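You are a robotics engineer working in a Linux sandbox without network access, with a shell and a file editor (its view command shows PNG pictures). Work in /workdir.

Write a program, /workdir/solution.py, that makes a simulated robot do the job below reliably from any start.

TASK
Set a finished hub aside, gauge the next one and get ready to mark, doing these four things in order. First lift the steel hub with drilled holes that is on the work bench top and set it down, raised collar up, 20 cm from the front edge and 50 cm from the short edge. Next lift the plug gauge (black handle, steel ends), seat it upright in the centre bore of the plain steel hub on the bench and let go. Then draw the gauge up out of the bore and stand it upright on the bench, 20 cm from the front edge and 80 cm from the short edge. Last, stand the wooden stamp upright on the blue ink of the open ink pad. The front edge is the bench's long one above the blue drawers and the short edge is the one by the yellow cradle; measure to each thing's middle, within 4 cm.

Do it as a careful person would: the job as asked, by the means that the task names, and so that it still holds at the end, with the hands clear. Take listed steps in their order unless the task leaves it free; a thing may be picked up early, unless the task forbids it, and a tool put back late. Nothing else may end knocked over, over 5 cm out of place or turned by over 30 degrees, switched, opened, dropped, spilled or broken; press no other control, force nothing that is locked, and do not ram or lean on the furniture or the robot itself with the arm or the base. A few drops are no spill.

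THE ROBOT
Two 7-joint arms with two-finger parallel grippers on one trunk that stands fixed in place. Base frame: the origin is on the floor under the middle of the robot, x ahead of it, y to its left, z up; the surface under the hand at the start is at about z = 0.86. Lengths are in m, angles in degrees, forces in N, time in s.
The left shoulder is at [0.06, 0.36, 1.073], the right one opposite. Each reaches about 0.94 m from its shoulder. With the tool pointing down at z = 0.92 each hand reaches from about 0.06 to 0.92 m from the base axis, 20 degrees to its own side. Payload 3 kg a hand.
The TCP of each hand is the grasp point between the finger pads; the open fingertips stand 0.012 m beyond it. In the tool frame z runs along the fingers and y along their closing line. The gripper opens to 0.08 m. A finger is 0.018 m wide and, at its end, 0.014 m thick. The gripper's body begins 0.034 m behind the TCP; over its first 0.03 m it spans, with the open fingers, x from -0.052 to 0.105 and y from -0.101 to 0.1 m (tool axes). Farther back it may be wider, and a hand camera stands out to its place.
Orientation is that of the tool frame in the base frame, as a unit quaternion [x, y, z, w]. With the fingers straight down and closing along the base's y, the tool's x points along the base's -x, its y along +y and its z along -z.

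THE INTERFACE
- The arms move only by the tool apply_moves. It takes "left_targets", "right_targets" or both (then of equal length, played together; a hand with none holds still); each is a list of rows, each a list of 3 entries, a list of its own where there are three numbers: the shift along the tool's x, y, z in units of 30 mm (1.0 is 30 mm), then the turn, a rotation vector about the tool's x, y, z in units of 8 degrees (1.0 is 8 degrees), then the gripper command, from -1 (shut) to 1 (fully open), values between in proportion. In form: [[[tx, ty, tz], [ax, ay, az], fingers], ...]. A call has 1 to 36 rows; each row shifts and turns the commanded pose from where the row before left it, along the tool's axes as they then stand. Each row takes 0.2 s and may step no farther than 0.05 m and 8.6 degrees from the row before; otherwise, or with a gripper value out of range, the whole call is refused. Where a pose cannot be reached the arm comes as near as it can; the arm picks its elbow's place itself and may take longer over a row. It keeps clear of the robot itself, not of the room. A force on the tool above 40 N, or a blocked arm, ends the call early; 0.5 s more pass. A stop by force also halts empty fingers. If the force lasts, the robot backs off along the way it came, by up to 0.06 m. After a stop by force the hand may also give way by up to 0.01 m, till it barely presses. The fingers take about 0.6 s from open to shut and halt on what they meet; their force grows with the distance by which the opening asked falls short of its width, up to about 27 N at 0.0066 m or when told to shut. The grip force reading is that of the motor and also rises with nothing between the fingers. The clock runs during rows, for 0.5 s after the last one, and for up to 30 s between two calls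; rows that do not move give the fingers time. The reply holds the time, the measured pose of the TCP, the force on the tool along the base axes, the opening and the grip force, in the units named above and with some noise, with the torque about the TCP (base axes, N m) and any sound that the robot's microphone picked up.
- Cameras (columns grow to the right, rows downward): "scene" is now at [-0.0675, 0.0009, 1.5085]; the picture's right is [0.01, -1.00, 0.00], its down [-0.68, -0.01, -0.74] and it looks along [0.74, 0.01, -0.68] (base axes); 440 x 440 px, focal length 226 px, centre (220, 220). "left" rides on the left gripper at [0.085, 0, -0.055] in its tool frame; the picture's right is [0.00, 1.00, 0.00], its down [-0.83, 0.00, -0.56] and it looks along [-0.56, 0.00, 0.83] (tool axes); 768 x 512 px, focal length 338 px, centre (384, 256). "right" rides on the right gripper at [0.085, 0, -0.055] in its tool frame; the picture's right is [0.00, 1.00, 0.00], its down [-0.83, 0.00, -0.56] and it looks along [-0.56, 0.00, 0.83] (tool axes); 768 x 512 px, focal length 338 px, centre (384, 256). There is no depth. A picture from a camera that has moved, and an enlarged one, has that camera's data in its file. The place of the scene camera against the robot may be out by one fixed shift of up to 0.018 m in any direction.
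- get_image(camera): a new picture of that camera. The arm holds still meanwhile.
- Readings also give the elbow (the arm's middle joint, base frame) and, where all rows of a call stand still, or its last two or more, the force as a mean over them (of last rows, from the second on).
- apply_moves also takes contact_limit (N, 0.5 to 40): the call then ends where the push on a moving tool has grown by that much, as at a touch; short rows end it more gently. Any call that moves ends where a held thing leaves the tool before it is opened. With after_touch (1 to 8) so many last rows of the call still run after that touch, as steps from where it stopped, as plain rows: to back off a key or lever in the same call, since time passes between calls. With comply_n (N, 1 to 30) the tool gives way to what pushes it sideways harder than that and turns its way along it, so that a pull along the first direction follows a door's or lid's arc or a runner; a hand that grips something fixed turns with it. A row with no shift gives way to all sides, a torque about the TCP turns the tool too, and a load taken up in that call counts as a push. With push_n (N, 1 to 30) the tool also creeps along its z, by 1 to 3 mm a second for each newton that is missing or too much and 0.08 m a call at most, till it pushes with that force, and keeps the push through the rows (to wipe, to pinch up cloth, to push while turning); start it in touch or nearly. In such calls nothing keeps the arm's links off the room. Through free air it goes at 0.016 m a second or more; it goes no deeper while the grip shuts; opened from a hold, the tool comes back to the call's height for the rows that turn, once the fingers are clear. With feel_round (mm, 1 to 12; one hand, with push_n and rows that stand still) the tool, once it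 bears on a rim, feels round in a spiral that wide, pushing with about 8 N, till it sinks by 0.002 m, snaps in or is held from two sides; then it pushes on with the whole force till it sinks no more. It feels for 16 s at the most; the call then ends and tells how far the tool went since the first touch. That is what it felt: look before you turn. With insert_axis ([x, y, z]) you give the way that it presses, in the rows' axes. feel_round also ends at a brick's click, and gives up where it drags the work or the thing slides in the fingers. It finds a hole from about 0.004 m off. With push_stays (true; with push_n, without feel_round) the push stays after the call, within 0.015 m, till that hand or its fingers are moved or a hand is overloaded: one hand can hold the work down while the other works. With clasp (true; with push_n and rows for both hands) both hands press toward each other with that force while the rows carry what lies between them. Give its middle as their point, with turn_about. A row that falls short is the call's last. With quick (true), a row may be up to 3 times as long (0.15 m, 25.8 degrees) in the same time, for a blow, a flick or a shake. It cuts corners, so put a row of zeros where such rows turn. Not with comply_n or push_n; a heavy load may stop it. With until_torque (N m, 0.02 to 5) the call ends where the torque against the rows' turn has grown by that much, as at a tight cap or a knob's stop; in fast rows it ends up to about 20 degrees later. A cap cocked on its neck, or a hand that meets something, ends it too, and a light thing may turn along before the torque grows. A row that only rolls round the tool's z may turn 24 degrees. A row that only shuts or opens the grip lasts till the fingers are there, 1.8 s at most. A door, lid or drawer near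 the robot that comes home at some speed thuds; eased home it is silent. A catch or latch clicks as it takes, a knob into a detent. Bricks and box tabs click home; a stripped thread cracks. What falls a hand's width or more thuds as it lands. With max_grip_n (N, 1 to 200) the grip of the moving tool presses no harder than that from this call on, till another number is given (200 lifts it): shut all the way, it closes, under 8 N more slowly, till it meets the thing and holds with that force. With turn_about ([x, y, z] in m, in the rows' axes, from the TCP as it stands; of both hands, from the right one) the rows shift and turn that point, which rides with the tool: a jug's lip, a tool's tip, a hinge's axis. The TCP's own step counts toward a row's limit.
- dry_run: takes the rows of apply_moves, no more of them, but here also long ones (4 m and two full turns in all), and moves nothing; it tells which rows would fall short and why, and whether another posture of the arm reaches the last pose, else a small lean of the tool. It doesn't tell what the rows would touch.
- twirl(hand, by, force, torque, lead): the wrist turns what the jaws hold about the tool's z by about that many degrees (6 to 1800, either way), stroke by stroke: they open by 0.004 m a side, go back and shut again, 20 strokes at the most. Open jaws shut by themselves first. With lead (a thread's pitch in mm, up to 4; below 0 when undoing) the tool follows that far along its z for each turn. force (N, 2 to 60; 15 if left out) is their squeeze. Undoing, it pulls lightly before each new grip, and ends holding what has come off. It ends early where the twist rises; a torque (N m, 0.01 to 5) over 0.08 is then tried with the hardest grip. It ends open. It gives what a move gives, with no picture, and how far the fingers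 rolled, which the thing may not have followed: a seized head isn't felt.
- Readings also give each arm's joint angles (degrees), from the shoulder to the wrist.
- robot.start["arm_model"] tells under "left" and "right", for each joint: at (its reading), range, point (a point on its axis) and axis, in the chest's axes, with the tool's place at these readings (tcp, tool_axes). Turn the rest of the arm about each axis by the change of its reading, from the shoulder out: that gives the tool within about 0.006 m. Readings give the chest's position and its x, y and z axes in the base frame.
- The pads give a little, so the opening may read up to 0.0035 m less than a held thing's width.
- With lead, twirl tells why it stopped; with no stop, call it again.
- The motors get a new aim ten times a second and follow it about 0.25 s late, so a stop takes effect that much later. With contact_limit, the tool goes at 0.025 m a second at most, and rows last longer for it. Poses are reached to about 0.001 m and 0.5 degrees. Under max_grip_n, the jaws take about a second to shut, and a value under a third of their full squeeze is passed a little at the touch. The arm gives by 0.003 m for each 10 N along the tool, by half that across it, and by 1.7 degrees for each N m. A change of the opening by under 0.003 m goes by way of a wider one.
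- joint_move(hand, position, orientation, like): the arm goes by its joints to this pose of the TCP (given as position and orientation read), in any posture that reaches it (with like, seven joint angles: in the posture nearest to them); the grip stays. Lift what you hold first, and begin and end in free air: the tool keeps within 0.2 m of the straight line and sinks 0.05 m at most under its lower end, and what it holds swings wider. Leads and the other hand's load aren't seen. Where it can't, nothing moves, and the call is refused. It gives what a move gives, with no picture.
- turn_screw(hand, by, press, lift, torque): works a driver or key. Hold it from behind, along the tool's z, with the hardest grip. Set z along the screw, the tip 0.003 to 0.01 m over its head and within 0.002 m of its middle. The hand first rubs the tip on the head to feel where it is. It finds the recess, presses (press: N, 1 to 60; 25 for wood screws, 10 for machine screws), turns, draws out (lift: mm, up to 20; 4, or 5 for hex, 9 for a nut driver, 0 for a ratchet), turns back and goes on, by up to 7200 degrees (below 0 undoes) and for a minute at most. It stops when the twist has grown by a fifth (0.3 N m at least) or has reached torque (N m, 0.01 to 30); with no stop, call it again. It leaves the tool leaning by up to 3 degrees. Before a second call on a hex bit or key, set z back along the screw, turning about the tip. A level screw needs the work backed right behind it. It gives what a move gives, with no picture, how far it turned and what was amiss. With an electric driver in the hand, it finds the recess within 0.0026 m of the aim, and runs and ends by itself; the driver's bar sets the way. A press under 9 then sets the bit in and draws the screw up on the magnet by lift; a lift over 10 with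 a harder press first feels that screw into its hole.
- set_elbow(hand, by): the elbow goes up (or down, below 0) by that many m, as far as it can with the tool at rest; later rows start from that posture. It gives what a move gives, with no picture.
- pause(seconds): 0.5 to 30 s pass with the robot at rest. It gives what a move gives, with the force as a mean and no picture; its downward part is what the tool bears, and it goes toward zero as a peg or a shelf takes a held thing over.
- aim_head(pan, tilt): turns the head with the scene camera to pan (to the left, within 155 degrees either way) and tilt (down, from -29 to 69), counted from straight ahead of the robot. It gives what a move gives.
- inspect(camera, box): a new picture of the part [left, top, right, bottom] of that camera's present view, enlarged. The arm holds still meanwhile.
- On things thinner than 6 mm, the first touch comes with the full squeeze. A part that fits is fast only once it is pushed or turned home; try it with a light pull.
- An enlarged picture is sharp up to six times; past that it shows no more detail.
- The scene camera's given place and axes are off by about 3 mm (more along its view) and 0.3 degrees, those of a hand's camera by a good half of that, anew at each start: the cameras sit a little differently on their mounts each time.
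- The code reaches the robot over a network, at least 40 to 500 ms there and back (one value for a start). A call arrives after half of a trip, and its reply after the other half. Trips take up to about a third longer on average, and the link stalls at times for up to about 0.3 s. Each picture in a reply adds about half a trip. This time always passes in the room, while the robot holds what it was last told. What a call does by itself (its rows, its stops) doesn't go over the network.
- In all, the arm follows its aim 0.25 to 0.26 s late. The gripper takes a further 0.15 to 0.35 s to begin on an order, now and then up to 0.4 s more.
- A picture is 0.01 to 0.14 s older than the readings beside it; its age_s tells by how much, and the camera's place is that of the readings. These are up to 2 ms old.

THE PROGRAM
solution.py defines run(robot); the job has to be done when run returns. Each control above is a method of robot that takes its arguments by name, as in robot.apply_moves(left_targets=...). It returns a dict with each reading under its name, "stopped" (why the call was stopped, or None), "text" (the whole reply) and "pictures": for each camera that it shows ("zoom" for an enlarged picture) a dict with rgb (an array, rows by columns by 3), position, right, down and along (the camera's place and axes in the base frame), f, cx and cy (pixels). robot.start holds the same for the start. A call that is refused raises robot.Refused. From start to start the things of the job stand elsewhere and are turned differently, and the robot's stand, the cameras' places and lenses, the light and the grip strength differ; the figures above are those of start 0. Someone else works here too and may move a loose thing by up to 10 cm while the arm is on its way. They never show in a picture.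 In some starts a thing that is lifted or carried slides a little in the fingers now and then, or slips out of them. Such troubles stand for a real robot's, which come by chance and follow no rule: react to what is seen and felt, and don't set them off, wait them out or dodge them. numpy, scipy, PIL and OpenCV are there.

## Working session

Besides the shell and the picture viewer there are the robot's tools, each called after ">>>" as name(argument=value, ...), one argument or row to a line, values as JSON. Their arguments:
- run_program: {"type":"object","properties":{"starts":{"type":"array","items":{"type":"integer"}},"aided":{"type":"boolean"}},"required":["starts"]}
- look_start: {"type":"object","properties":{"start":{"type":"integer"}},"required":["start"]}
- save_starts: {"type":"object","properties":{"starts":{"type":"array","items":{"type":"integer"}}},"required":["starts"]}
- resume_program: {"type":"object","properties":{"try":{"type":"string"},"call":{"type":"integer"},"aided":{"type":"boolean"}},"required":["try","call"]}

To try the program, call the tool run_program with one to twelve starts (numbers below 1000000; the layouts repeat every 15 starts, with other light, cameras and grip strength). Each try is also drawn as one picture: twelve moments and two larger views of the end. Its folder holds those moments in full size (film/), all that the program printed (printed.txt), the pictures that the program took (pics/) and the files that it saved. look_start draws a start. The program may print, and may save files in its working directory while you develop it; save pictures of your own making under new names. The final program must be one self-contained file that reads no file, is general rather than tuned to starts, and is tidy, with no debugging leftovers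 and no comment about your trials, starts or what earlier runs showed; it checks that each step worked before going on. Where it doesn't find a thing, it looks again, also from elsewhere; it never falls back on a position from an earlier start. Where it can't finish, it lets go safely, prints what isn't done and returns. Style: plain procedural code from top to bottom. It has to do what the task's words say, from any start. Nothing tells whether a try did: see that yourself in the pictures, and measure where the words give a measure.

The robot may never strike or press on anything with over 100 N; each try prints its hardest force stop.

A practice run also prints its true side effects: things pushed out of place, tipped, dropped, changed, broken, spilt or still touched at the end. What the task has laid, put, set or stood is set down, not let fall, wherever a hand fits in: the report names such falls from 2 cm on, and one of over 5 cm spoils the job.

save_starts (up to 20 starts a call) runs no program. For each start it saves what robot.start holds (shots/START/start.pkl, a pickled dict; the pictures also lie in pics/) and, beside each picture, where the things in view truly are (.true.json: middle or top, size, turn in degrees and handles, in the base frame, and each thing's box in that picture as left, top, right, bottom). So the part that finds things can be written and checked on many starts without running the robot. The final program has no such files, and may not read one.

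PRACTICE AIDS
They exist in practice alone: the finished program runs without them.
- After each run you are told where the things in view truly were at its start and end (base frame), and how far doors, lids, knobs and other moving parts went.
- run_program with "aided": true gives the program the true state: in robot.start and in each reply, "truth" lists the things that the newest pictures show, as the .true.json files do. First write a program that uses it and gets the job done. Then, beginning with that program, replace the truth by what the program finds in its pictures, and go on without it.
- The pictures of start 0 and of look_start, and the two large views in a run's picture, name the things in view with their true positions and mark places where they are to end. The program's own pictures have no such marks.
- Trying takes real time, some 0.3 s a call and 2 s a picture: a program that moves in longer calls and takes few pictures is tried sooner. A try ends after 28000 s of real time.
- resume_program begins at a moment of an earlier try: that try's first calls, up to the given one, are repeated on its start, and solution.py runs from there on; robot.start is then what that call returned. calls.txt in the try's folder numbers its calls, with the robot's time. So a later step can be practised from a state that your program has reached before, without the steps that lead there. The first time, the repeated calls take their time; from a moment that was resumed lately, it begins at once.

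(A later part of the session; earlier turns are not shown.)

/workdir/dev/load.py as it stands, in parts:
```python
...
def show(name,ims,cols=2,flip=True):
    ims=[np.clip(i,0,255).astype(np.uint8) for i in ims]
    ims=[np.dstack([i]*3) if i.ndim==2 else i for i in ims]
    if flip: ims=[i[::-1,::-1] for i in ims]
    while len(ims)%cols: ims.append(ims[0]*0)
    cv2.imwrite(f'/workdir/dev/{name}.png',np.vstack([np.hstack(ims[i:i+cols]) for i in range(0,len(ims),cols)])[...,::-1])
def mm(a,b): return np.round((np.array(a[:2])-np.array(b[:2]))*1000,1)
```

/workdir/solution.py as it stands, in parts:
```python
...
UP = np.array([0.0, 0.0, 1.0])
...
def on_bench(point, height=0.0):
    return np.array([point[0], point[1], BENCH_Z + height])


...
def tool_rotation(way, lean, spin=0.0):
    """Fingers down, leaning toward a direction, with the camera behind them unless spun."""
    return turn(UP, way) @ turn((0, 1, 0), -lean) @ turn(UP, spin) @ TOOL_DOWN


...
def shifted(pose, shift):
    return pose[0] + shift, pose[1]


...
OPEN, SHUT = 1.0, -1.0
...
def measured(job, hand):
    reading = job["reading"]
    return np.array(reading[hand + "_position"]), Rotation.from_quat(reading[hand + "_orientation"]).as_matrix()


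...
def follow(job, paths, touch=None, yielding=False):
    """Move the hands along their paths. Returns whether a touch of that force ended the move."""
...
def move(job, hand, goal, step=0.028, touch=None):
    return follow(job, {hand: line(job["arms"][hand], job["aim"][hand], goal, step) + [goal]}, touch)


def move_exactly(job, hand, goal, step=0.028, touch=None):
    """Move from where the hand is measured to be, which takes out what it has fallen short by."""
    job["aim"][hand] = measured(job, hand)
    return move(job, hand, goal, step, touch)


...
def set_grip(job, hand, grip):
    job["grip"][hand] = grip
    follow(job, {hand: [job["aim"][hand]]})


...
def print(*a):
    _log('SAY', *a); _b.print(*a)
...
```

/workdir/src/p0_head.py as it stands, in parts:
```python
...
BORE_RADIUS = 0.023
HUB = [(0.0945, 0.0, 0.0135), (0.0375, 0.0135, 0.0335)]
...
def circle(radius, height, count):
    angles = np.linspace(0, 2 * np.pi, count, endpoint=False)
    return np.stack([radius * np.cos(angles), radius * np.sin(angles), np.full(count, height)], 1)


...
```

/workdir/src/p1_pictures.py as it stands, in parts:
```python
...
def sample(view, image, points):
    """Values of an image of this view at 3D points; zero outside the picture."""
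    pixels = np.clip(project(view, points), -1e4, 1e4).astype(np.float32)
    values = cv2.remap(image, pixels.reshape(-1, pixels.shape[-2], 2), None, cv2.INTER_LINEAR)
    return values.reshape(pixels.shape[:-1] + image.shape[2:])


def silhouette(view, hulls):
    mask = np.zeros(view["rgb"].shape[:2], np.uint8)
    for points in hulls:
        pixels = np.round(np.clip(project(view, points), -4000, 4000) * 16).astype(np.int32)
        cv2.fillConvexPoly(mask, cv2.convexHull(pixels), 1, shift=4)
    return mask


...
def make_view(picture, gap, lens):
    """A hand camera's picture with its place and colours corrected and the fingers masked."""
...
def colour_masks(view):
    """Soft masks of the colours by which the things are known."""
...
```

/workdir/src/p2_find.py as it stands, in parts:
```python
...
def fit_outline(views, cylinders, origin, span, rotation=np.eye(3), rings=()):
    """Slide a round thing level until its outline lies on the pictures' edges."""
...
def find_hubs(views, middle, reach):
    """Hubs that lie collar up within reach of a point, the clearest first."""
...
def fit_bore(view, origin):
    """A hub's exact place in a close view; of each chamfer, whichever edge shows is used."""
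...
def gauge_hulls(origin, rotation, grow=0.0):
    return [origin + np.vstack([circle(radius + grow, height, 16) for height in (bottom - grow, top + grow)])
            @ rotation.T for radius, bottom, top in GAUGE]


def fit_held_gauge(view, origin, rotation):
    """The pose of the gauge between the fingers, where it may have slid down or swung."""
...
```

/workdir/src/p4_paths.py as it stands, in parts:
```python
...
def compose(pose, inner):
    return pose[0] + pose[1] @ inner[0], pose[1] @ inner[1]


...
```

```bash
cd /workdir && sed -n '/^def run/,$p' runs/005_start0/solution.py | cut -c1-200; echo; grep -v '^pic\|^b[0-9]' runs/005_start0/printed.txt | sed -n '14,70p' | cut -c1-210; echo; grep -n '=====' runs/007_start0/printed.txt
```

```text
def run(robot):
    S['r']=robot.start
    h='left'
    go(robot,h,[((0.45,0.5,1.2),orient(0,0))]); wait(robot,h); wait(robot,h); hold(robot,h,1); wait(robot,h)
    go(robot,h,[((0.75,0.333,0.96),orient(0,0))]); hold(robot,h,1); hold(robot,h,1); wait(robot,h)
    go(robot,h,[((0.75,0.333,0.92),orient(0,0))],step=0.01); hold(robot,h,1); tr(robot,h,'b0',['drilled steel hub'])
    go(robot,h,[((0.75,0.333,0.888),orient(0,0))],step=0.005,contact_limit=8); tr(robot,h,'b1',['drilled steel hub'])
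    hold(robot,h,-1,1); hold(robot,h,-1,2); tr(robot,h,'b2',['drilled steel hub'])
    go(robot,h,[((0.75,0.333,0.92),orient(0,0))],g=-1,step=0.008); wait(robot,h); tr(robot,h,'b3',['drilled steel hub'])
    go(robot,h,[((0.47,0.32,0.92),orient(0,0))],g=-1,step=0.025); wait(robot,h); tr(robot,h,'b4',['drilled steel hub'])
    r=go(robot,h,[((0.47,0.32,0.87),orient(0,0))],g=-1,step=0.004,contact_limit=8); wait(robot,h); tr(robot,h,'b5',['drilled steel hub'])
    hold(robot,h,1,1); hold(robot,h,1,2)
    p,R=pose(h)
    go(robot,h,[(p+[0,0,0.2],orient(0,0))]); tr(robot,h,'b6',['drilled steel hub'])
    go(robot,h,[((0.78,0.102,1.08),orient(0,20))]); hold(robot,h,1)
    go(robot,h,[((0.824-0.02,0.102,1.04),orient(0,20))],step=0.02); hold(robot,h,1); tr(robot,h,'b7',['bore plug gauge'])
    go(robot,h,[((0.824,0.102,0.991),orient(0,20))],step=0.01); hold(robot,h,1); tr(robot,h,'b8',['bore plug gauge'])
    hold(robot,h,-1,1); hold(robot,h,-1,2); tr(robot,h,'b9',['bore plug gauge'])
    go(robot,h,[((0.824,0.102,1.06),orient(0,20))],g=-1,step=0.01); wait(robot,h); tr(robot,h,'b10',['bore plug gauge'])
    go(robot,h,[((0.653,-0.084,1.04),orient(-30,20))],g=-1,step=0.025); wait(robot,h)
    go(robot,h,[((0.653,-0.084,1.035),orient(-30,20))],g=-1,step=0.025); wait(robot,h); p=tr(robot,h,'b11',['bore plug gauge','plain steel hub'])
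    zoom(robot,h,p,(0.653,-0.084,0.9),0.05,'b12')
    go(robot,h,[((0.653,-0.084,0.98),orient(-30,20))],g=-1,step=0.003,contact_limit=6); wait(robot,h); p=tr(robot,h,'b13',['bore plug gauge','plain steel hub'])
    hold(robot,h,1,1); hold(robot,h,1,2); tr(robot,h,'b14',['bore plug gauge','plain steel hub'])
    p,R=pose(h)
    go(robot,h,[(p+[0,0,0.08],R)]); tr(robot,h,'b15',['bore plug gauge','plain steel hub'])
    h='right'
    go(robot,h,[((0.468,-0.2,1.1),orient(0,0))])
    go(robot,'left',[((0.5,0.3,1.15),orient(0,0))])
    go(robot,h,[((0.468,-0.107,1.0),orient(14,0))]); hold(robot,h,1)
    go(robot,h,[((0.468,-0.107,0.919),orient(14,0))],step=0.01); hold(robot,h,1); tr(robot,h,'b16',['rubber stamp'])
    hold(robot,h,-1,1); hold(robot,h,-1,2); tr(robot,h,'b17',['rubber stamp'])
    go(robot,h,[((0.468,-0.107,0.97),orient(14,0))],g=-1,step=0.01); wait(robot,h); tr(robot,h,'b18',['rubber stamp'])
    go(robot,h,[((0.493,-0.527,0.96),orient(-48,0))],g=-1,step=0.025); wait(robot,h); tr(robot,h,'b19',['rubber stamp'])
    go(robot,h,[((0.493,-0.527,0.92),orient(-48,0))],g=-1,step=0.003,contact_limit=3); wait(robot,h); tr(robot,h,'b20',['rubber stamp'])
    hold(robot,h,1,1); hold(robot,h,1,2)
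    p,R=pose(h)
    go(robot,h,[(p+[0,0,0.12],R)]); tr(robot,h,'b21',['rubber stamp','ink pad'])

   TRUTH drilled steel hub {'name': 'drilled steel hub', 'centre': [0.75, 0.333, 0.877], 'size': [0.19, 0.19, 0.034], 'yaw': 69.0, 'tilt': 0, 'foot_top_z': [0.86, 0.894]}
  hold 19.4 [0.75, 0.3327, 0.8881] [0.0, 1.0, 0.0, 0.0] F [-0.7, 0.1, 0.9] [0.08, -0.3, 0.24] M [-0.06, -0.2, -0.01] gap 0.0757 27.3 None []
  hold 20.4 [0.75, 0.3327, 0.8881] [0.0, 1.0, 0.0, 0.0] F [-0.5, 0.2, 1.1] [0.16, -0.28, 0.39] M [0.06, 0.19, 0.06] gap 0.0757 26.9 None []
   TRUTH drilled steel hub {'name': 'drilled steel hub', 'centre': [0.75, 0.333, 0.877], 'size': [0.19, 0.19, 0.034], 'yaw': 69.0, 'tilt': 0, 'foot_top_z': [0.86, 0.894]}
left t 22.2 real 2.9 [0.7512, 0.334, 0.9091] err [ 0.0012  0.001  -0.0109] ang 0.26 F [-0.5, 1.3, -0.8] gap 0.0562 0.0 stopped in row 4 (left hand): the force on the tool passed its limit at 40 N (the readings 
t: 22.2
left_position: [0.7512, 0.334, 0.9091]
left_orientation: [0.0, 1.0, 0.002, 0.001]
left_wrist_force: [-0.5, 1.3, -0.8]
left_moment: [-0.09, -0.01, 0.0]
left_finger_gap: 0.0562
left_grip_force: 0.0
left_joint angles: [4.6, 35.0, -2.9, 92.6, 1.8, 52.4, 1.2]
left_elbow: [0.3101, 0.344, 1.2847]
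right_position: [0.551, -0.2029, 1.1169]
right_orientation: [0.0, 1.0, 0.0, -0.001]
right_wrist_force: [0.9, -0.5, 0.0]
right_moment: [0.03, 0.02, 0.02]
right_finger_gap: 0.0798
right_grip_force: 0.1
right_joint angles: [11.7, -7.3, 5.8, 120.1, 0.8, 67.3, 17.2]
right_elbow: [0.099, -0.3405, 1.3971]
left joints allow a turn about the tool's z of: [230.0, -140.0]
chest position: [0.0003, -0.0001, 1.073]
chest axes: [[1.0, 0.0001, -0.0001], [-0.0001, 1.0, 0.0], [0.0001, 0.0, 1.0]]
head pan, tilt: [0.5, 42.5]
stops so far: 1, the hardest at 40 N
stopped in row 4 (left hand): the force on the tool passed its limit at 40 N (the readings are from after the stop); the commanded pose is now the measured one
  wait 23.5 [0.7493, 0.3334, 0.907] [0.0, 1.0, 0.002, -0.003] F [0.21, 0.06, 0.0] M [-0.01, -0.02, -0.03] gap 0.0 20.8
   TRUTH drilled steel hub {'name': 'drilled steel hub', 'centre': [0.751, 0.333, 0.877], 'size': [0.19, 0.19, 0.034], 'yaw': 67.0, 'tilt': 0, 'foot_top_z': [0.86, 0.894]}
left t 26.7 real 3.8 [0.4704, 0.3198, 0.9182] err [ 0.0004 -0.0002 -0.0018] ang 0.26 F [0.4, 0.4, -1.0] gap 0.0 21.2 None []
  wait 27.8 [0.4703, 0.3197, 0.9182] [0.0, 1.0, 0.002, -0.001] F [0.0, 0.1, 0.32] M [0.0, 0.02, 0.03] gap 0.0 21.3
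   TRUTH drilled steel hub {'name': 'drilled steel hub', 'centre': [0.713, 0.33, 0.877], 'size': [0.19, 0.19, 0.034], 'yaw': 67.0, 'tilt': 0, 'foot_top_z': [0.86, 0.894]}
left t 31.2 real 3.2 [0.4706, 0.3203, 0.8725] err [0.0006 0.0003 0.0025] ang 0.26 F [0.3, 0.3, 3.0] gap 0.0 20.8 None []
  wait 32.4 [0.4706, 0.3203, 0.8725] [0.0, 1.0, -0.001, 0.002] F [0.03, 0.37, 3.17] M [0.08, 0.01, -0.01] gap 0.0 20.6
   TRUTH drilled steel hub {'name': 'drilled steel hub', 'centre': [0.713, 0.33, 0.877], 'size': [0.19, 0.19, 0.034], 'yaw': 67.0, 'tilt': 0, 'foot_top_z': [0.86, 0.894]}
  hold 33.9 [0.4703, 0.3203, 0.8725] [0.0, 1.0, 0.0, 0.001] F [-1.4, -0.2, -0.7] [0.07, 0.23, 5.07] M [0.02, -0.04, 0.01] gap 0.0388 0.4 stopped in row 1 (left hand): the force on the tool passed its limit at 4
  hold 36.2 [0.4704, 0.3204, 0.8726] [0.0, 1.0, 0.0, 0.002] F [0.3, 0.5, -0.5] [-0.04, -0.01, 0.14] M [-0.02, -0.01, -0.02] gap 0.0796 0.0 None []
left t 37.9 real 1.7 [0.4686, 0.3194, 1.0722] err [-0.0018 -0.001  -0.0004] ang 0.23 F [-0.6, -0.5, 0.0] gap 0.0796 0.0 None []
   TRUTH drilled steel hub {'name': 'drilled steel hub', 'centre': [0.713, 0.33, 0.877], 'size': [0.19, 0.19, 0.034], 'yaw': 67.0, 'tilt': 0, 'foot_top_z': [0.86, 0.894]}
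left t 41.6 real 3.5 [0.782, 0.1037, 1.0809] err [0.002  0.0017 0.0009] ang 0.24 F [-0.6, -0.4, 0.4] gap 0.0796 0.1 None []
  hold 43.4 [0.7819, 0.1023, 1.0796] [0.0, 0.985, 0.002, 0.173] F [-0.3, -0.1, -0.1] [0.03, 0.07, -0.09] M [-0.01, -0.01, 0.01] gap 0.0796 0.0 None []
left t 44.6 real 1.5 [0.8036, 0.1014, 1.0395] err [-0.0004 -0.0006 -0.0005] ang 0.27 F [0.5, -0.2, 0.7] gap 0.0796 0.1 None []
  hold 45.6 [0.8042, 0.1016, 1.039] [-0.001, 0.985, -0.002, 0.172] F [0.7, -0.2, -0.5] [-0.03, -0.06, -0.16] M [0.03, 0.0, 0.01] gap 0.0796 0.2 None []
   TRUTH bore plug gauge {'name': 'bore plug gauge', 'centre': [0.824, 0.102, 0.93], 'size': [0.046, 0.046, 0.14], 'yaw': 59.0, 'tilt': 0, 'foot_top_z': [0.86, 1.0]}
left t 47.6 real 1.8 [0.8231, 0.1022, 0.9915] err [-0.0009  0.0002  0.0005] ang 0.50 F [-0.2, -0.2, 0.8] gap 0.0796 0.1 None []
  hold 48.7 [0.8235, 0.1029, 0.9908] [0.002, 0.985, 0.0, 0.174] F [0.8, 1.0, 0.0] [-0.06, -0.01, 0.06] M [0.01, 0.0, -0.02] gap 0.0796 0.1 None []
   TRUTH bore plug gauge {'name': 'bore plug gauge', 'centre': [0.824, 0.102, 0.93], 'size': [0.046, 0.046, 0.14], 'yaw': 59.0, 'tilt': 0, 'foot_top_z': [0.86, 1.0]}
  hold 50.6 [0.8236, 0.1023, 0.9909] [0.002, 0.985, 0.002, 0.173] F [0.7, -0.5, -0.8] [0.1, -0.56, 0.09] M [0.05, -0.04, 0.0] gap 0.0461 27.0 None []
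  hold 51.6 [0.8236, 0.1024, 0.9909] [0.002, 0.985, 0.002, 0.173] F [0.3, -1.2, 0.0] [0.23, -0.97, -0.19] M [0.03, 0.01, -0.07] gap 0.0461 26.9 None []
   TRUTH bore plug gauge {'name': 'bore plug gauge', 'centre': [0.824, 0.102, 0.93], 'size': [0.046, 0.046, 0.14], 'yaw': 59.0, 'tilt': 0, 'foot_top_z': [0.86, 1.0]}
left t 54.0 real 3.8 [0.8231, 0.1033, 1.0609] err [-0.0009  0.0013  0.0009] ang 0.43 F [0.0, 0.1, -8.2] gap 0.0461 26.8 None []
  wait 55.1 [0.8236, 0.1033, 1.0606] [0.002, 0.984, -0.001, 0.176] F [-0.01, -0.18, -8.03] M [0.02, -0.01, 0.01] gap 0.0461 27.1
   TRUTH bore plug gauge {'name': 'bore plug gauge', 'centre': [0.824, 0.103, 1.0], 'size': [0.046, 0.046, 0.14], 'yaw': 59.0, 'tilt': 1, 'foot_top_z': [0.929, 1.07]}
left t 58.2 real 4.8 [0.6536, -0.0839, 1.0416] err [0.0006 0.0001 0.0016] ang 0.58 F [0.3, 1.3, -8.0] gap 0.0461 26.5 None []
  wait 59.3 [0.6529, -0.0851, 1.0419] [0.251, 0.952, -0.047, 0.166] F [0.03, 0.04, -7.52] M [0.02, 0.01, -0.03] gap 0.0461 26.5
left t 60.1 real 2.0 [0.6531, -0.0843, 1.0347] err [ 0.0001 -0.0003 -0.0003] ang 0.18 F [-0.4, 0.1, -7.0] gap 0.0461 27.0 None []

1:===== aligned
17:===== wall
33:===== corner
49:===== tilted
```

```bash
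cd /workdir && cat > dev/exp6.py <<'EOF'

def run(robot):
    np.set_printoptions(suppress=True, precision=4, linewidth=200)
    job = {"robot": robot, "reading": robot.start, "held": None, "things": {}, "grip": {"left": OPEN, "right": OPEN}}
    job["arms"] = {"left": {"points": [np.array([0.06, 0.36, 1.07])], "middle_spin": 0.0}}
    h = "left"
    job["aim"] = {h: measured(job, h)}
    def hub():
        return [t for t in robot.get_image(camera=h).get('truth', []) if t['name'] == 'drilled steel hub'][0]
    def state(tag):
        r = job["reading"]; p = measured(job, h); t = hub()
        F = np.array(r.get(h + '_mean force', r[h + '_wrist_force']))
        print(f"  {tag} t {r['t']} z {(p[0][2]-.86)*1000:.1f} tilt {t['tilt']} hubz {(t['centre'][2]-.877)*1000:.0f} F {F} gap {r[h + '_finger_gap'] * 1000:.1f} N {r[h + '_grip_force']}", (r['stopped'] or '')[:30])
    R = tool_rotation(0, 0)
    move(job, h, (on_bench(job['aim'][h][0], 0.09), job['aim'][h][1]), 0.01)
    for depth in (0.010, 0.016, 0.024):
        print('depth', depth)
        origin = on_bench(hub()['centre'])
        move(job, h, (origin + 0.07 * UP, R), 0.01)
        set_grip(job, h, SHUT)
        move_exactly(job, h, (origin + (0.034 + 0.012 - depth) * UP, R), 0.005, touch=6)
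        try:
            set_grip(job, h, OPEN); follow(job, {h: [job['aim'][h]] * 2}); state('open')
            for i in range(5):
                move(job, h, shifted(job['aim'][h], 0.004 * UP), 0.002); state('up')
        except Trouble as t:
            state('fail')
        set_grip(job, h, SHUT)
EOF
cat src/p[0-6]*.py dev/exp6.py > solution.py
```

```text
(no output)
```

>>> resume_program(
  try="016_start1",
  call=17,
  aided=true,
)

```text
start 1: the program ran to its end; ended at 133 s after 55 calls; force stops 0; side effects: none; picture: runs/023_start1/film.png
truly, at the start (base frame, m): drilled steel hub middle [0.736, 0.253, 0.877], turned -172.0 degrees; work bench top [0.79, -0.3, 0.86], turned -90.0 degrees; bore plug gauge middle [0.786, 0.044, 0.93], turned -93.0 degrees; hub bore top [0.753, -0.224, 0.86], turned 64.0 degrees; rubber stamp middle [0.555, -0.226, 0.899], turned 116.0 degrees; ink pad top [0.496, -0.422, 0.874], turned -21.0 degrees; ink pad middle [0.509, -0.388, 0.868], turned -21.0 degrees; plain steel hub middle [0.753, -0.224, 0.877], turned 104.0 degrees; left bench drawer middle [0.541, 0.2, 0.731], slid to 0.0 (shut 0.0, open 0.34)
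truly, at the end (base frame, m): drilled steel hub middle [0.734, 0.254, 0.877], turned -171.0 degrees; work bench top [0.79, -0.3, 0.86], turned -90.0 degrees; bore plug gauge middle [0.786, 0.044, 0.93], turned -93.0 degrees; hub bore top [0.753, -0.224, 0.86], turned 64.0 degrees; rubber stamp middle [0.555, -0.226, 0.899], turned 116.0 degrees; ink pad top [0.496, -0.422, 0.874], turned -21.0 degrees; left bench drawer middle [0.541, 0.2, 0.731], slid to 0.0 (shut 0.0, open 0.34); wire brush middle [1.04, 0.22, 0.88], turned -87.0 degrees; paint brush middle [1.14, 0.22, 0.868], turned -94.0 degrees; ink pad middle [0.509, -0.388, 0.868], turned -21.0 degrees; small spray bottle middle [1.04, -0.04, 0.972], turned -20.0 degrees
truly, parts that move: left bench drawer slides from 0 (shut) to 340 (open) mm: 0 at the start, 0 to 0 on the way, 0 at the end
depth 0.01
  open t 66.7 z 35.8 tilt 0 hubz 0 F [ 0.59 -2.64  0.03] gap 13.7 N 0.2 
  up t 69.0 z 35.8 tilt 0 hubz 0 F [ 2.  -3.2 -5.7] gap 13.7 N 0.1 
  up t 72.2 z 35.8 tilt 0 hubz 0 F [ -2.   -1.5 -19.7] gap 13.8 N 0.1 
  up t 74.2 z 37.0 tilt 0 hubz 0 F [ -0.5   0.5 -26.8] gap 14.2 N 0.0 
  up t 76.9 z 39.5 tilt 2 hubz 3 F [ -0.2  -1.3 -28.6] gap 14.3 N 0.0 
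  up t 78.7 z 43.5 tilt 1 hubz 6 F [  0.4   0.2 -29.7] gap 14.4 N 0.1 
depth 0.016
  open t 93.5 z 30.1 tilt 0 hubz 0 F [ 0.54 -3.03 -0.28] gap 14.4 N 0.1 
  up t 95.8 z 30.1 tilt 0 hubz 0 F [ 3.5 -4.4 -7.5] gap 14.4 N 0.1 
  up t 98.6 z 30.2 tilt 0 hubz 0 F [ -2.5  -1.  -16.4] gap 14.5 N 0.1 
  up t 100.9 z 30.6 tilt 0 hubz 0 F [  1.2  -0.2 -27.3] gap 14.5 N 0.0 
  up t 102.9 z 33.5 tilt 0 hubz 3 F [  1.    0.2 -29.1] gap 14.5 N 0.0 
  up t 104.7 z 37.3 tilt 0 hubz 7 F [ -1.7  -0.3 -30.1] gap 14.5 N 0.1 
depth 0.024
  open t 121.0 z 22.2 tilt 0 hubz 0 F [-0.06  0.11  2.7 ] gap 4.9 N 0.1 
  up t 122.7 z 24.9 tilt 0 hubz 0 F [-3.8  0.8  0.1] gap 7.8 N 0.0 
  up t 125.3 z 28.7 tilt 0 hubz 0 F [ 0.   0.2 -0.5] gap 14.4 N 0.1 
  up t 127.6 z 28.7 tilt 0 hubz 0 F [  2.8   2.  -10.6] gap 14.4 N 0.1 
  up t 129.8 z 28.9 tilt 0 hubz 0 F [ -1.3  -0.9 -23.1] gap 14.5 N 0.0 
  up t 131.9 z 30.2 tilt 0 hubz 2 F [ -2.4   0.1 -28.9] gap 14.5 N 0.2
```

```bash
cd /workdir && cat dev/truth.py | head -30; cat dev/load.py; ls shots | tr '\n' ' '; python - <<'EOF'
import json,glob,numpy as np
for s in range(15):
    T={}
    for f in glob.glob(f'/workdir/shots/{s}/pics/*.true.json')+glob.glob(f'/workdir/shots/{s}/*.true.json'):
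        d=json.load(open(f))
        d=d if isinstance(d,list) else d.get('things',d)
        for t in d: T[t['name']+('_top' if 'top' in t else '')]=t.get('centre',t.get('top'))
    h=T.get('drilled steel hub'); b=T.get('work bench_top')
    if h is None: print(s,'none',list(T)); continue
    g=(b[0]-0.42+0.2,b[1]+1.07-0.5)
    print(s,h[:2],'distL %.3f distR %.3f'%(np.hypot(h[0]-.06,h[1]-.36),np.hypot(h[0]-.06,h[1]+.36)),'goal',np.round(g,3))
EOF
cat > dev/exp7.py <<'EOF'

def run(robot):
    np.set_printoptions(suppress=True, precision=4, linewidth=200)
    job = {"robot": robot, "reading": robot.start, "held": None, "things": {}, "grip": {"left": OPEN, "right": OPEN}}
    job["arms"] = {"left": {"points": [np.array([0.06, 0.36, 1.07])], "middle_spin": 0.0}}
    h = "left"
    job["aim"] = {h: measured(job, h)}
    def hub():
        return [t for t in robot.get_image(camera=h).get('truth', []) if t['name'] == 'drilled steel hub'][0]
    def state(tag):
        r = job["reading"]; p = measured(job, h); t = hub()
        F = np.array(r.get(h + '_mean force', r[h + '_wrist_force']))
        print(f"  {tag} t {r['t']} z {(p[0][2]-.86)*1000:.1f} tilt {t['tilt']} hubz {(t['centre'][2]-.877)*1000:.0f} rel {(p[0]-t['centre'])*1000} F {F} gap {r[h + '_finger_gap'] * 1000:.1f}", (r['stopped'] or '')[:60])
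    R = tool_rotation(0, 0)
    move(job, h, (on_bench(job['aim'][h][0], 0.09), job['aim'][h][1]), 0.01)
    for lean in (0, 8):
        print('lean', lean)
        R = tool_rotation(0, lean)
        origin = on_bench(hub()['centre'])
        move(job, h, (origin + 0.07 * UP, R), 0.01)
        set_grip(job, h, SHUT)
        move_exactly(job, h, (origin + 0.030 * UP, R), 0.005, touch=6)
        try:
            set_grip(job, h, OPEN); follow(job, {h: [job['aim'][h]] * 2}); state('open')
            move(job, h, shifted(job['aim'][h], 0.04 * UP), 0.004); state('up')
            for i in range(3):
                job['reading'] = robot.pause(seconds=10); state('hold')
            move(job, h, shifted(job['aim'][h], (-0.15, 0, 0)), 0.03); state('carry')
            move(job, h, shifted(job['aim'][h], (0.15, 0, 0)), 0.03); state('carry')
            move(job, h, shifted(job['aim'][h], -0.06 * UP), 0.004, touch=20); state('down')
            job['reading'] = robot.pause(seconds=0.5); state('weigh')
        except Trouble as t:
            state('fail')
        set_grip(job, h, SHUT); state('shut')
        move(job, h, shifted(job['aim'][h], 0.05 * UP), 0.01); state('out')
EOF
cat src/p[0-6]*.py dev/exp7.py > solution.py
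```

```text
import json,glob,pickle,sys
for s in (map(int,sys.argv[1:]) if len(sys.argv)>1 else range(15)):
    th={}
    for f in glob.glob(f'shots/{s}/pics/*.true.json'):
        for t in json.load(open(f))['things']:
            k=t['name']+('_top' if 'top' in t else '')
            th[k]=t
    d=pickle.load(open(f'shots/{s}/start.pkl','rb'))
    print('---',s,d['left_position'],d['right_position'],d['head pan, tilt'],d['chest position'], d['pictures']['scene']['f'],d['pictures']['left']['f'],d['pictures']['right']['f'])
    for k in sorted(th):
        t=th[k]
        print('   ',k,t.get('centre',t.get('top')),t.get('size'),t.get('yaw'),t.get('tilt'),t.get('handles',''))
import pickle,glob,numpy as np,cv2,time,sys
np.set_printoptions(precision=4,suppress=True,linewidth=200)
exec(''.join(open(f).read() for f in sorted(glob.glob('/workdir/src/p*.py'))))
def start_lens(st,h):
    m=st['arm_model'][h]; C=np.array(st['chest axes']).T
    pose=(np.array(st[h+'_position']),Rotation.from_matrix(C@np.array(m['tool_axes']).T).as_matrix())
    return new_lens(st['pictures'][h],pose)
def survey_views(s,cal=True):
    d=pickle.load(open(f'/workdir/data/survey{s}.pkl','rb')); st=pickle.load(open(f'/workdir/shots/{s}/start.pkl','rb'))
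    out=[];lens={}
    for h in HANDS:
        V=[v[1] for v in d['views'] if v[0]==h]
        lens[h]=start_lens(st,h)
        lens[h].update(calibrate_lens([make_view(v,0.08,lens[h]) for v in V],lens[h]))
        if not cal: lens[h]['shift']*=0
        out.append([make_view(v,0.08,lens[h]) for v in V])
    return out,d['truth'],lens
def show(name,ims,cols=2,flip=True):
    ims=[np.clip(i,0,255).astype(np.uint8) for i in ims]
    ims=[np.dstack([i]*3) if i.ndim==2 else i for i in ims]
    if flip: ims=[i[::-1,::-1] for i in ims]
    while len(ims)%cols: ims.append(ims[0]*0)
    cv2.imwrite(f'/workdir/dev/{name}.png',np.vstack([np.hstack(ims[i:i+cols]) for i in range(0,len(ims),cols)])[...,::-1])
def mm(a,b): return np.round((np.array(a[:2])-np.array(b[:2]))*1000,1)
0 1 10 11 12 13 14 2 3 4 5 6 7 8 9 0 [0.75, 0.333] distL 0.691 distR 0.978 goal [0.47 0.32]
1 [0.736, 0.253] distL 0.684 distR 0.913 goal [0.57 0.27]
2 [0.657, 0.223] distL 0.613 distR 0.834 goal [0.42 0.32]
3 [0.848, 0.31] distL 0.790 distR 1.034 goal [0.57 0.32]
4 [0.715, 0.107] distL 0.702 distR 0.804 goal [0.47 0.27]
5 [0.626, 0.317] distL 0.568 distR 0.882 goal [0.52 0.32]
6 [0.727, 0.317] distL 0.668 distR 0.950 goal [0.57 0.37]
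7 [0.764, 0.398] distL 0.705 distR 1.034 goal [0.47 0.27]
8 [0.728, 0.063] distL 0.731 distR 0.791 goal [0.52 0.27]
9 [0.818, 0.273] distL 0.763 distR 0.988 goal [0.57 0.37]
10 [0.757, 0.254] distL 0.705 distR 0.929 goal [0.57 0.37]
11 [0.691, 0.463] distL 0.639 distR 1.037 goal [0.47 0.32]
12 [0.724, 0.408] distL 0.666 distR 1.015 goal [0.52 0.27]
13 [0.704, 0.16] distL 0.674 distR 0.828 goal [0.47 0.32]
14 [0.645, 0.223] distL 0.601 distR 0.826 goal [0.57 0.32]
```

>>> resume_program(
  try="016_start1",
  call=17,
  aided=true,
)

```text
start 1: the program ran to its end; ended at 186 s after 55 calls; force stops 0; side effects: none; picture: runs/024_start1/film.png
truly, at the start (base frame, m): drilled steel hub middle [0.736, 0.253, 0.877], turned -172.0 degrees; work bench top [0.79, -0.3, 0.86], turned -90.0 degrees; bore plug gauge middle [0.786, 0.044, 0.93], turned -93.0 degrees; hub bore top [0.753, -0.224, 0.86], turned 64.0 degrees; rubber stamp middle [0.555, -0.226, 0.899], turned 116.0 degrees; ink pad top [0.496, -0.422, 0.874], turned -21.0 degrees; ink pad middle [0.509, -0.388, 0.868], turned -21.0 degrees; plain steel hub middle [0.753, -0.224, 0.877], turned 104.0 degrees; left bench drawer middle [0.541, 0.2, 0.731], slid to 0.0 (shut 0.0, open 0.34)
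truly, at the end (base frame, m): drilled steel hub middle [0.739, 0.253, 0.877], turned -171.0 degrees; work bench top [0.79, -0.3, 0.86], turned -90.0 degrees; bore plug gauge middle [0.786, 0.044, 0.93], turned -93.0 degrees; hub bore top [0.753, -0.224, 0.86], turned 64.0 degrees; rubber stamp middle [0.555, -0.226, 0.899], turned 116.0 degrees; ink pad top [0.496, -0.422, 0.874], turned -21.0 degrees; left bench drawer middle [0.541, 0.2, 0.731], slid to 0.0 (shut 0.0, open 0.34); wire brush middle [1.04, 0.22, 0.88], turned -87.0 degrees; paint brush middle [1.14, 0.22, 0.868], turned -94.0 degrees; small spray bottle middle [1.04, -0.04, 0.972], turned -20.0 degrees; ink pad middle [0.509, -0.388, 0.868], turned -21.0 degrees
truly, parts that move: left bench drawer slides from 0 (shut) to 340 (open) mm: 0 at the start, 0 to 0 on the way, 0 at the end
lean 0
  open t 67.4 z 28.9 tilt 0 hubz 0 rel [-0.4 -0.1 11.9] F [ 0.45 -2.74 -0.02] gap 14.1 
  up t 71.1 z 56.2 tilt 1 hubz 27 rel [-0.1  0.2 12.2] F [ -1.3  -0.5 -28.8] gap 14.4 
  hold t 81.8 z 56.6 tilt 1 hubz 27 rel [-0.3  0.  12.6] F [  0.09   0.   -29.52] gap 14.4 
  hold t 92.6 z 56.2 tilt 1 hubz 27 rel [-0.4  0.4 12.2] F [  0.01  -0.05 -29.41] gap 14.4 
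  hold t 103.3 z 56.9 tilt 1 hubz 28 rel [ 0.4 -0.3 11.9] F [  0.05  -0.05 -29.52] gap 14.4 
  carry t 106.3 z 62.5 tilt 1 hubz 33 rel [ 0.5  0.2 12.5] F [ -0.1  -0.2 -28.5] gap 14.4 
  carry t 110.5 z 57.9 tilt 1 hubz 28 rel [ 0.3  0.1 12.9] F [ -0.2   0.4 -30. ] gap 14.4 
  down t 114.2 z 29.8 tilt 0 hubz 0 rel [ 0.3 -0.1 12.8] F [ 0.1  0.4 -6.4] gap 14.4 stopped in row 13 (left hand): the force on the tool changed
  weigh t 115.5 z 29.8 tilt 0 hubz 0 rel [ 0.3 -0.1 12.8] F [ 3.39 -0.3  -5.43] gap 14.4 
  shut t 117.3 z 29.5 tilt 0 hubz 0 rel [-1.9  0.5 12.5] F [ 0.98 -0.22  0.05] gap 0.0 
  out t 119.5 z 79.0 tilt 0 hubz 0 rel [-1.4  0.6 62. ] F [0.1 0.3 0. ] gap 0.0 
lean 8
  open t 131.3 z 30.3 tilt 0 hubz 0 rel [-1.2 -0.6 13.3] F [-0.05 -0.54 -0.13] gap 12.7 
  up t 135.3 z 58.1 tilt 3 hubz 27 rel [-0.4 -0.5 14.1] F [  0.5   0.1 -29.3] gap 13.1 
  hold t 146.1 z 57.7 tilt 3 hubz 27 rel [ 0.5  0.8 13.7] F [  0.     0.02 -29.42] gap 13.1 
  hold t 156.8 z 58.6 tilt 3 hubz 27 rel [ 0.8  0.3 14.6] F [ -0.01   0.01 -29.46] gap 13.2 
  hold t 167.6 z 57.5 tilt 4 hubz 27 rel [-1.2  0.  13.5] F [  0.06   0.03 -29.37] gap 13.2 
  carry t 171.0 z 58.8 tilt 4 hubz 28 rel [-0.1  0.  13.8] F [ -0.2   0.4 -29.7] gap 13.3 
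  carry t 176.9 z 59.1 tilt 4 hubz 27 rel [-0.1 -0.6 15.1] F [ -1.   -1.1 -30.6] gap 13.3 
  down t 180.6 z 31.8 tilt 0 hubz 0 rel [-0.5  0.  14.8] F [-6.3  1.3 -5.7] gap 13.7 stopped in row 13 (left hand): the force on the tool changed
  weigh t 181.8 z 31.9 tilt 0 hubz 0 rel [-0.5  0.  14.9] F [-4.63  1.33 -6.46] gap 13.7 
  shut t 183.2 z 32.0 tilt 0 hubz 0 rel [-1.1  0.5 15. ] F [-1.76  0.5  -0.15] gap 0.2 
  out t 185.4 z 80.8 tilt 0 hubz 0 rel [-2.  -0.5 63.8] F [-0.1 -0.2  0.1] gap 0.2
```

```bash
cd /workdir && sed -i 's/for lean in (0, 8):/for lean in (15, 22, 30):/; s/for i in range(3):/for i in range(1):/' dev/exp7.py && cat src/p[0-6]*.py dev/exp7.py > solution.py; ls runs/016_start2; cut -c1-170 runs/016_start2/printed.txt | grep -v '^   #' | head -60
```

```text
calls.txt
film
film.png
job08.pkl
job22.pkl
job32.pkl
job42.pkl
job51.pkl
log.txt
pics
printed.txt
solution.py
v09.pkl
v10.pkl
v11.pkl
v12.pkl
v13.pkl
v14.pkl
v15.pkl
v16.pkl
v17.pkl
v18.pkl
v19.pkl
v20.pkl
v21.pkl
v22.pkl
v23.pkl
v24.pkl
v25.pkl
v26.pkl
v27.pkl
v28.pkl
v29.pkl
v30.pkl
v31.pkl
v32.pkl
v33.pkl
v34.pkl
v35.pkl
v36.pkl
v37.pkl
v38.pkl
v39.pkl
v40.pkl
v41.pkl
v42.pkl
v43.pkl
v44.pkl
v45.pkl
v46.pkl
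v47.pkl
v48.pkl
v49.pkl
v50.pkl
v51.pkl
v52.pkl
Trying to seat the gauge in the plain hub: the plain hub is not in sight where it was
Trying to seat the gauge in the plain hub: the gauge is not in sight where it was
Trying to seat the gauge in the plain hub: the gauge is not in sight where it was
Trying to seat the gauge in the plain hub: the gauge is not in sight where it was
Trying to seat the gauge in the plain hub: the gauge is not in sight where it was
Not done: seat the gauge in the plain hub; stand the gauge on the bench; stand the stamp on the ink
```

>>> resume_program(
  try="016_start1",
  call=17,
  aided=true,
)

```text
start 1: the program ran to its end; ended at 194 s after 68 calls; force stops 1, the hardest at 40 N; side effects: none; picture: runs/025_start1/film.png
truly, at the start (base frame, m): drilled steel hub middle [0.736, 0.253, 0.877], turned -172.0 degrees; work bench top [0.79, -0.3, 0.86], turned -90.0 degrees; bore plug gauge middle [0.786, 0.044, 0.93], turned -93.0 degrees; hub bore top [0.753, -0.224, 0.86], turned 64.0 degrees; rubber stamp middle [0.555, -0.226, 0.899], turned 116.0 degrees; ink pad top [0.496, -0.422, 0.874], turned -21.0 degrees; ink pad middle [0.509, -0.388, 0.868], turned -21.0 degrees; plain steel hub middle [0.753, -0.224, 0.877], turned 104.0 degrees; left bench drawer middle [0.541, 0.2, 0.731], slid to 0.0 (shut 0.0, open 0.34)
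truly, at the end (base frame, m): drilled steel hub middle [0.753, 0.254, 0.877], turned -157.0 degrees; work bench top [0.79, -0.3, 0.86], turned -90.0 degrees; bore plug gauge middle [0.786, 0.044, 0.93], turned -93.0 degrees; hub bore top [0.753, -0.224, 0.86], turned 64.0 degrees; rubber stamp middle [0.555, -0.226, 0.899], turned 116.0 degrees; ink pad top [0.496, -0.422, 0.874], turned -21.0 degrees; wire brush middle [1.04, 0.22, 0.88], turned -87.0 degrees; left bench drawer middle [0.541, 0.2, 0.731], slid to 0.0 (shut 0.0, open 0.34); small spray bottle trigger middle [1.011, -0.03, 1.04], turned to -0.0 degrees (shut 0.0, open 20.0); paint brush middle [1.14, 0.22, 0.868], turned -94.0 degrees; small spray bottle middle [1.04, -0.04, 0.972], turned -20.0 degrees; ink pad middle [0.509, -0.388, 0.868], turned -21.0 degrees
truly, parts that move: left bench drawer slides from 0 (shut) to 340 (open) mm: 0 at the start, 0 to 0 on the way, 0 at the end; small spray bottle trigger turns from 0 (shut) to 20 (open) degrees: -0 at the start, -0 to -0 on the way, -0 at the end
pen t 79.4 z 31.0 tilt 0 hubz 0 rel [-0.3  0.5 14. ] F [-0.48 -2.06  3.59] gap 12.4 
  up t 83.2 z 57.5 tilt 14 hubz 23 rel [-2.8  0.  17.5] F [ -0.7   0.7 -29.7] gap 13.2 
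  hold t 94.0 z 57.7 tilt 14 hubz 22 rel [-2.6  0.4 18.7] F [  0.    -0.05 -29.26] gap 13.2 
  carry t 98.0 z 63.2 tilt 15 hubz 27 rel [-2.5  0.2 19.2] F [  1.3  -1.3 -28.8] gap 13.3 
  carry t 101.2 z 58.8 tilt 14 hubz 23 rel [-2.7  0.6 18.8] F [  0.    0.1 -29.1] gap 13.4 
  fail t 104.6 z 35.9 tilt 0 hubz 0 rel [-1.8 -0.3 18.9] F [-8.6  1.4 -5. ] gap 13.3 stopped in row 12 (left hand): the force on the tool passed 
  shut t 105.8 z 35.8 tilt 0 hubz 0 rel [-3.3  0.7 18.8] F [ 0.37 -0.15  0.07] gap 0.0 
  out t 108.0 z 84.3 tilt 0 hubz 0 rel [-3.7  0.6 67.3] F [0.4 0.6 0.1] gap 0.0 
lean 22
  open t 119.7 z 31.3 tilt 0 hubz 0 rel [-0.4  0.2 14.3] F [0.89 0.29 3.87] gap 9.7 
  up t 125.0 z 58.9 tilt 14 hubz 23 rel [-3.4  0.7 18.9] F [  0.7  -1.2 -27.2] gap 12.9 
  hold t 135.8 z 59.3 tilt 14 hubz 22 rel [-4.9  0.6 20.3] F [  0.09  -0.02 -27.14] gap 13.5 
  carry t 138.8 z 59.3 tilt 13 hubz 21 rel [-4.9  0.3 21.3] F [  0.3   0.2 -29.7] gap 13.9 
  carry t 143.7 z 59.8 tilt 13 hubz 21 rel [-5.1 -0.2 21.8] F [  1.3   0.6 -26.1] gap 14.0 
  down t 147.1 z 39.3 tilt 0 hubz 0 rel [-2.5  0.1 22.3] F [ 1.1  1.6 -4.9] gap 14.7 stopped in row 12 (left hand): the force on the tool changed
  weigh t 148.3 z 39.4 tilt 0 hubz 0 rel [-2.5  0.1 22.4] F [ 3.98  0.9  -2.27] gap 14.7 
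  shut t 150.1 z 38.7 tilt 0 hubz 0 rel [-5.2 -0.2 21.7] F [ 1.35  0.26 -0.23] gap 0.1 
  out t 152.3 z 88.6 tilt 0 hubz 0 rel [-5.4  0.  71.6] F [ 0.5 -0.4 -0.1] gap 0.1 
lean 30
  open t 164.5 z 31.1 tilt 0 hubz 0 rel [ 1.1  0.2 14.1] F [ 0.49 -2.79  2.14] gap 7.5 
  up t 167.7 z 58.8 tilt 13 hubz 21 rel [-5.6  0.4 20.8] F [  0.7   1.5 -26.4] gap 13.8 
  hold t 178.5 z 59.2 tilt 13 hubz 20 rel [-5.5  0.4 22.2] F [ -0.02   0.12 -27.32] gap 14.6 
  carry t 181.6 z 60.1 tilt 12 hubz 20 rel [-6.8  0.3 23.1] F [  0.2   1.9 -27.2] gap 16.3 
  carry t 185.8 z 57.6 tilt 10 hubz 17 rel [-6.3 -0.6 23.6] F [ -0.7   0.9 -29.8] gap 17.2 
  down t 189.0 z 44.4 tilt 0 hubz 0 rel [-3.9 -0.1 27.4] F [-4.4  0.1 -7. ] gap 17.5 stopped in row 11 (left hand): the force on the tool changed
  weigh t 190.3 z 44.4 tilt 0 hubz 0 rel [-3.8 -0.1 27.4] F [-0.32  0.31 -4.9 ] gap 17.5 
  shut t 191.9 z 44.0 tilt 0 hubz 0 rel [-5.7 -0.5 27. ] F [0.62 0.3  0.02] gap 0.0 
  out t 194.1 z 93.7 tilt 0 hubz 0 rel [-4.9  0.3 76.7] F [ 0.6  0.  -0.4] gap 0.0
```

```bash
cd /workdir && cut -c1-190 runs/016_start2/log.txt | grep -v '^   #' | head -30; cat dev/t6.py | head -30
```

```text
SURVEY {'drilled hub': ([0.657, 0.221], 1.0, 0.43), 'plain hub': ([0.651, -0.141], 1.0, 0.48), 'gauge': ([0.885, -0.098], 1.0, np.float64(1.33)), 'stamp': ([0.338, -0.239], 1.0, 0.98), 'ink'
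PLAN drilled hub left cost 1.0 lean 0 cam 165 out 75 q[ 48  31 -15  98 -56  89  40]
  SEE v09 drilled hub [0.6568 0.2222 0.86  ] moved 1.1 score 0.52 err [-0.2 -0.8]
  SEE v10 drilled hub [0.6568 0.2224 0.86  ] moved 0.3 score 0.31 err [-0.2 -0.6]
      TRUTH drilled steel hub ([0.657, 0.223, 0.877], 36.0, 0) -> ([0.419, 0.318, 0.877], 37.0, 0)
  SEE v11 drilled hub [0.4189 0.3169 0.86  ] moved 1.4 score 0.51 err [-0.1 -1.1]
PLAN gauge right cost 2.2 lean 30 cam -132 out 0 q[ 18  56  -5  53  27  48 -45]
PLAN gauge right cost 2.2 lean 30 cam -132 out 0 q[ 18  56  -5  53  27  48 -45]
  SEE v12 gauge [ 0.887  -0.0996  0.86  ] moved 3.0 score 1.39 err [-1.  -1.6]
  SEE v13 gauge [ 0.8895 -0.0981  0.86  ] moved 2.9 score 1.34 err [ 1.5 -0.1]
      TRUTH bore plug gauge ([0.888, -0.098, 0.93], -170.0, 0) -> ([0.677, -0.209, 0.975], -170.0, 0)
  HELD v14 gauge shift [-2.5 -4.2  0.2] tilt 3.3 err [ 1.4 -0.2 -0.5] ([0.677, -0.209, 0.975], -170.0, 0)
SAY Trying to seat the gauge in the plain hub: the plain hub is not in sight where it was
      TRUTH bore plug gauge ([0.677, -0.209, 0.975], -170.0, 0) -> ([0.674, -0.21, 0.944], -170.0, 0)
SURVEY {'plain hub': ([0.651, -0.141], 1.0, 0.45), 'gauge': ([0.686, -0.207], 1.0, np.float64(1.12)), 'stamp': ([0.337, -0.239], 1.0, 0.98), 'ink': ([0.359, -0.372], 1.0, 0.73)} [0.22  0.816
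PLAN gauge right cost 4.7 lean 20 cam -166 out 0 q[ -7  15  21 120 -11  27   7]
PLAN gauge right cost 4.7 lean 20 cam -166 out 0 q[ -7  15  21 120 -11  27   7]
  SEE v23 gauge [ 0.686  -0.2072  0.86  ] moved 0.5 score 0.93 err [12.   2.8]
SAY Trying to seat the gauge in the plain hub: the gauge is not in sight where it was
SURVEY {'drilled hub': ([0.419, 0.317], 1.0, 0.65), 'plain hub': ([0.651, -0.141], 1.0, 0.45), 'gauge': ([0.685, -0.207], 1.0, np.float64(1.13)), 'stamp': ([0.337, -0.24], 1.0, 0.98), 'ink':
PLAN gauge right cost 0.0 lean 20 cam -166 out 0 q[-18  16  32 120 -18  27  12]
PLAN gauge right cost 0.0 lean 20 cam -166 out 0 q[-18  16  32 120 -18  27  12]
  SEE v33 gauge [ 0.6865 -0.2066  0.86  ] moved 1.8 score 0.92 err [12.5  3.4]
SAY Trying to seat the gauge in the plain hub: the gauge is not in sight where it was
SURVEY {'drilled hub': ([0.419, 0.316], 1.0, 0.64), 'plain hub': ([0.651, -0.142], 1.0, 0.45), 'gauge': ([0.685, -0.207], 1.0, np.float64(1.13)), 'stamp': ([0.337, -0.24], 1.0, 0.98), 'ink':
PLAN gauge right cost 0.0 lean 20 cam -166 out 0 q[-30  20  45 119 -27  29  18]
PLAN gauge right cost 0.0 lean 20 cam -166 out 0 q[-30  20  45 119 -27  29  18]
SAY Trying to seat the gauge in the plain hub: the gauge is not in sight where it was
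SURVEY {'plain hub': ([0.651, -0.141], 1.0, 0.46), 'gauge': ([0.684, -0.207], 1.0, np.float64(1.14)), 'stamp': ([0.337, -0.239], 1.0, 0.98), 'ink': ([0.355, -0.369], 1.0, 0.74)} [0.22  0.816
PLAN gauge right cost 0.0 lean 20 cam -166 out 0 q[-42  25  57 118 -39  33  26]
exec(open('/workdir/dev/load.py').read())
job=pickle.load(open('/workdir/runs/012_start0/job08.pkl','rb'))
arm=job['arms']['left']
for q in ([2,35,6,85,-4,61,24],[-46,37,36,97,56,68,-31],[-64,-12,33,148,70,90,-52],[-83,-20,100,147,37,35,2],[-57,-27,70,145,34,50,2],[-121,-45,122,76,38,59,-2],[-89,-38,115,102,33,46,13]):
    a,p,t,R=arm_frames(arm,np.radians([q])); print(q,'elbow',p[0,3],'wrist',p[0,4],'tcp',t[0])
print(np.degrees(arm['limits']).T, arm['axes'])
d=pickle.load(open('/workdir/runs/012_start0/v14.pkl','rb'))
v=make_view(d['picture'],d['gap'],d['lens'])
t=time.time()
p0=compose(v['pose'],d['held']['pose'])
pose,sc=fit_held_gauge(v,*p0); print(time.time()-t,p0[0],pose[0],pose[0]+0.07*pose[1][:,2],angle_between(pose[1][:,2],UP),sc,d['truth']['bore plug gauge'])
im=v['image'].copy()
pts,_=outline(GAUGE,pose[1].T@(v['position']-pose[0]))
for x,y in project(v,pose[0]+pts@pose[1].T): cv2.circle(im,(int(x),int(y)),1,(255,255,0),-1)
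show('a',[im],1,False)
```

```bash
cd /workdir && cat > dev/t10.py <<'EOF'
exec(open('/workdir/dev/load.py').read())
d=pickle.load(open(sys.argv[1],'rb'))
v=make_view(d['picture'],d['gap'],d['lens'])
if d['held']:
    pose,sc=fit_held_gauge(v,*compose(v['pose'],d['held']['pose']))
    covered = cv2.dilate(silhouette(v, gauge_hulls(*pose)), np.ones((9, 9)))
    v=make_view(d['picture'],d['gap'],d['lens']); v['free']*=1-covered
tr=d['truth']['plain steel hub'][0]; c=on_bench(tr)
print('free share',sample(v,v['free'],(c+circle(0.06,0.02,24))[None]).mean())
print(find_hubs([v],c,0.14), tr)
print(fit_outline([v], HUB, c, 0.008, rings=[(BORE_RADIUS + 0.0007, HUB[1][2])]))
flange = c + np.vstack([circle(radius, HUB[0][2], 36) for radius in (0.05, 0.088)])[None]
print('steel',sample(v, colour_masks(v)["steel"], flange).sum()/sample(v, v["free"], flange).sum())
print('bore',mm(fit_bore(v,c),tr))
show('a',[v['image']*(0.5+0.5*v['free'][...,None])],1,True)
EOF
python dev/t10.py runs/016_start2/v14.pkl
```

```text
free share 0.625
[] [0.653, -0.14, 0.877]
(array([ 0.6523, -0.1417,  0.86  ]), 0.24140379911363938)
steel 0.9819421
bore [-0.2  0.4]
```

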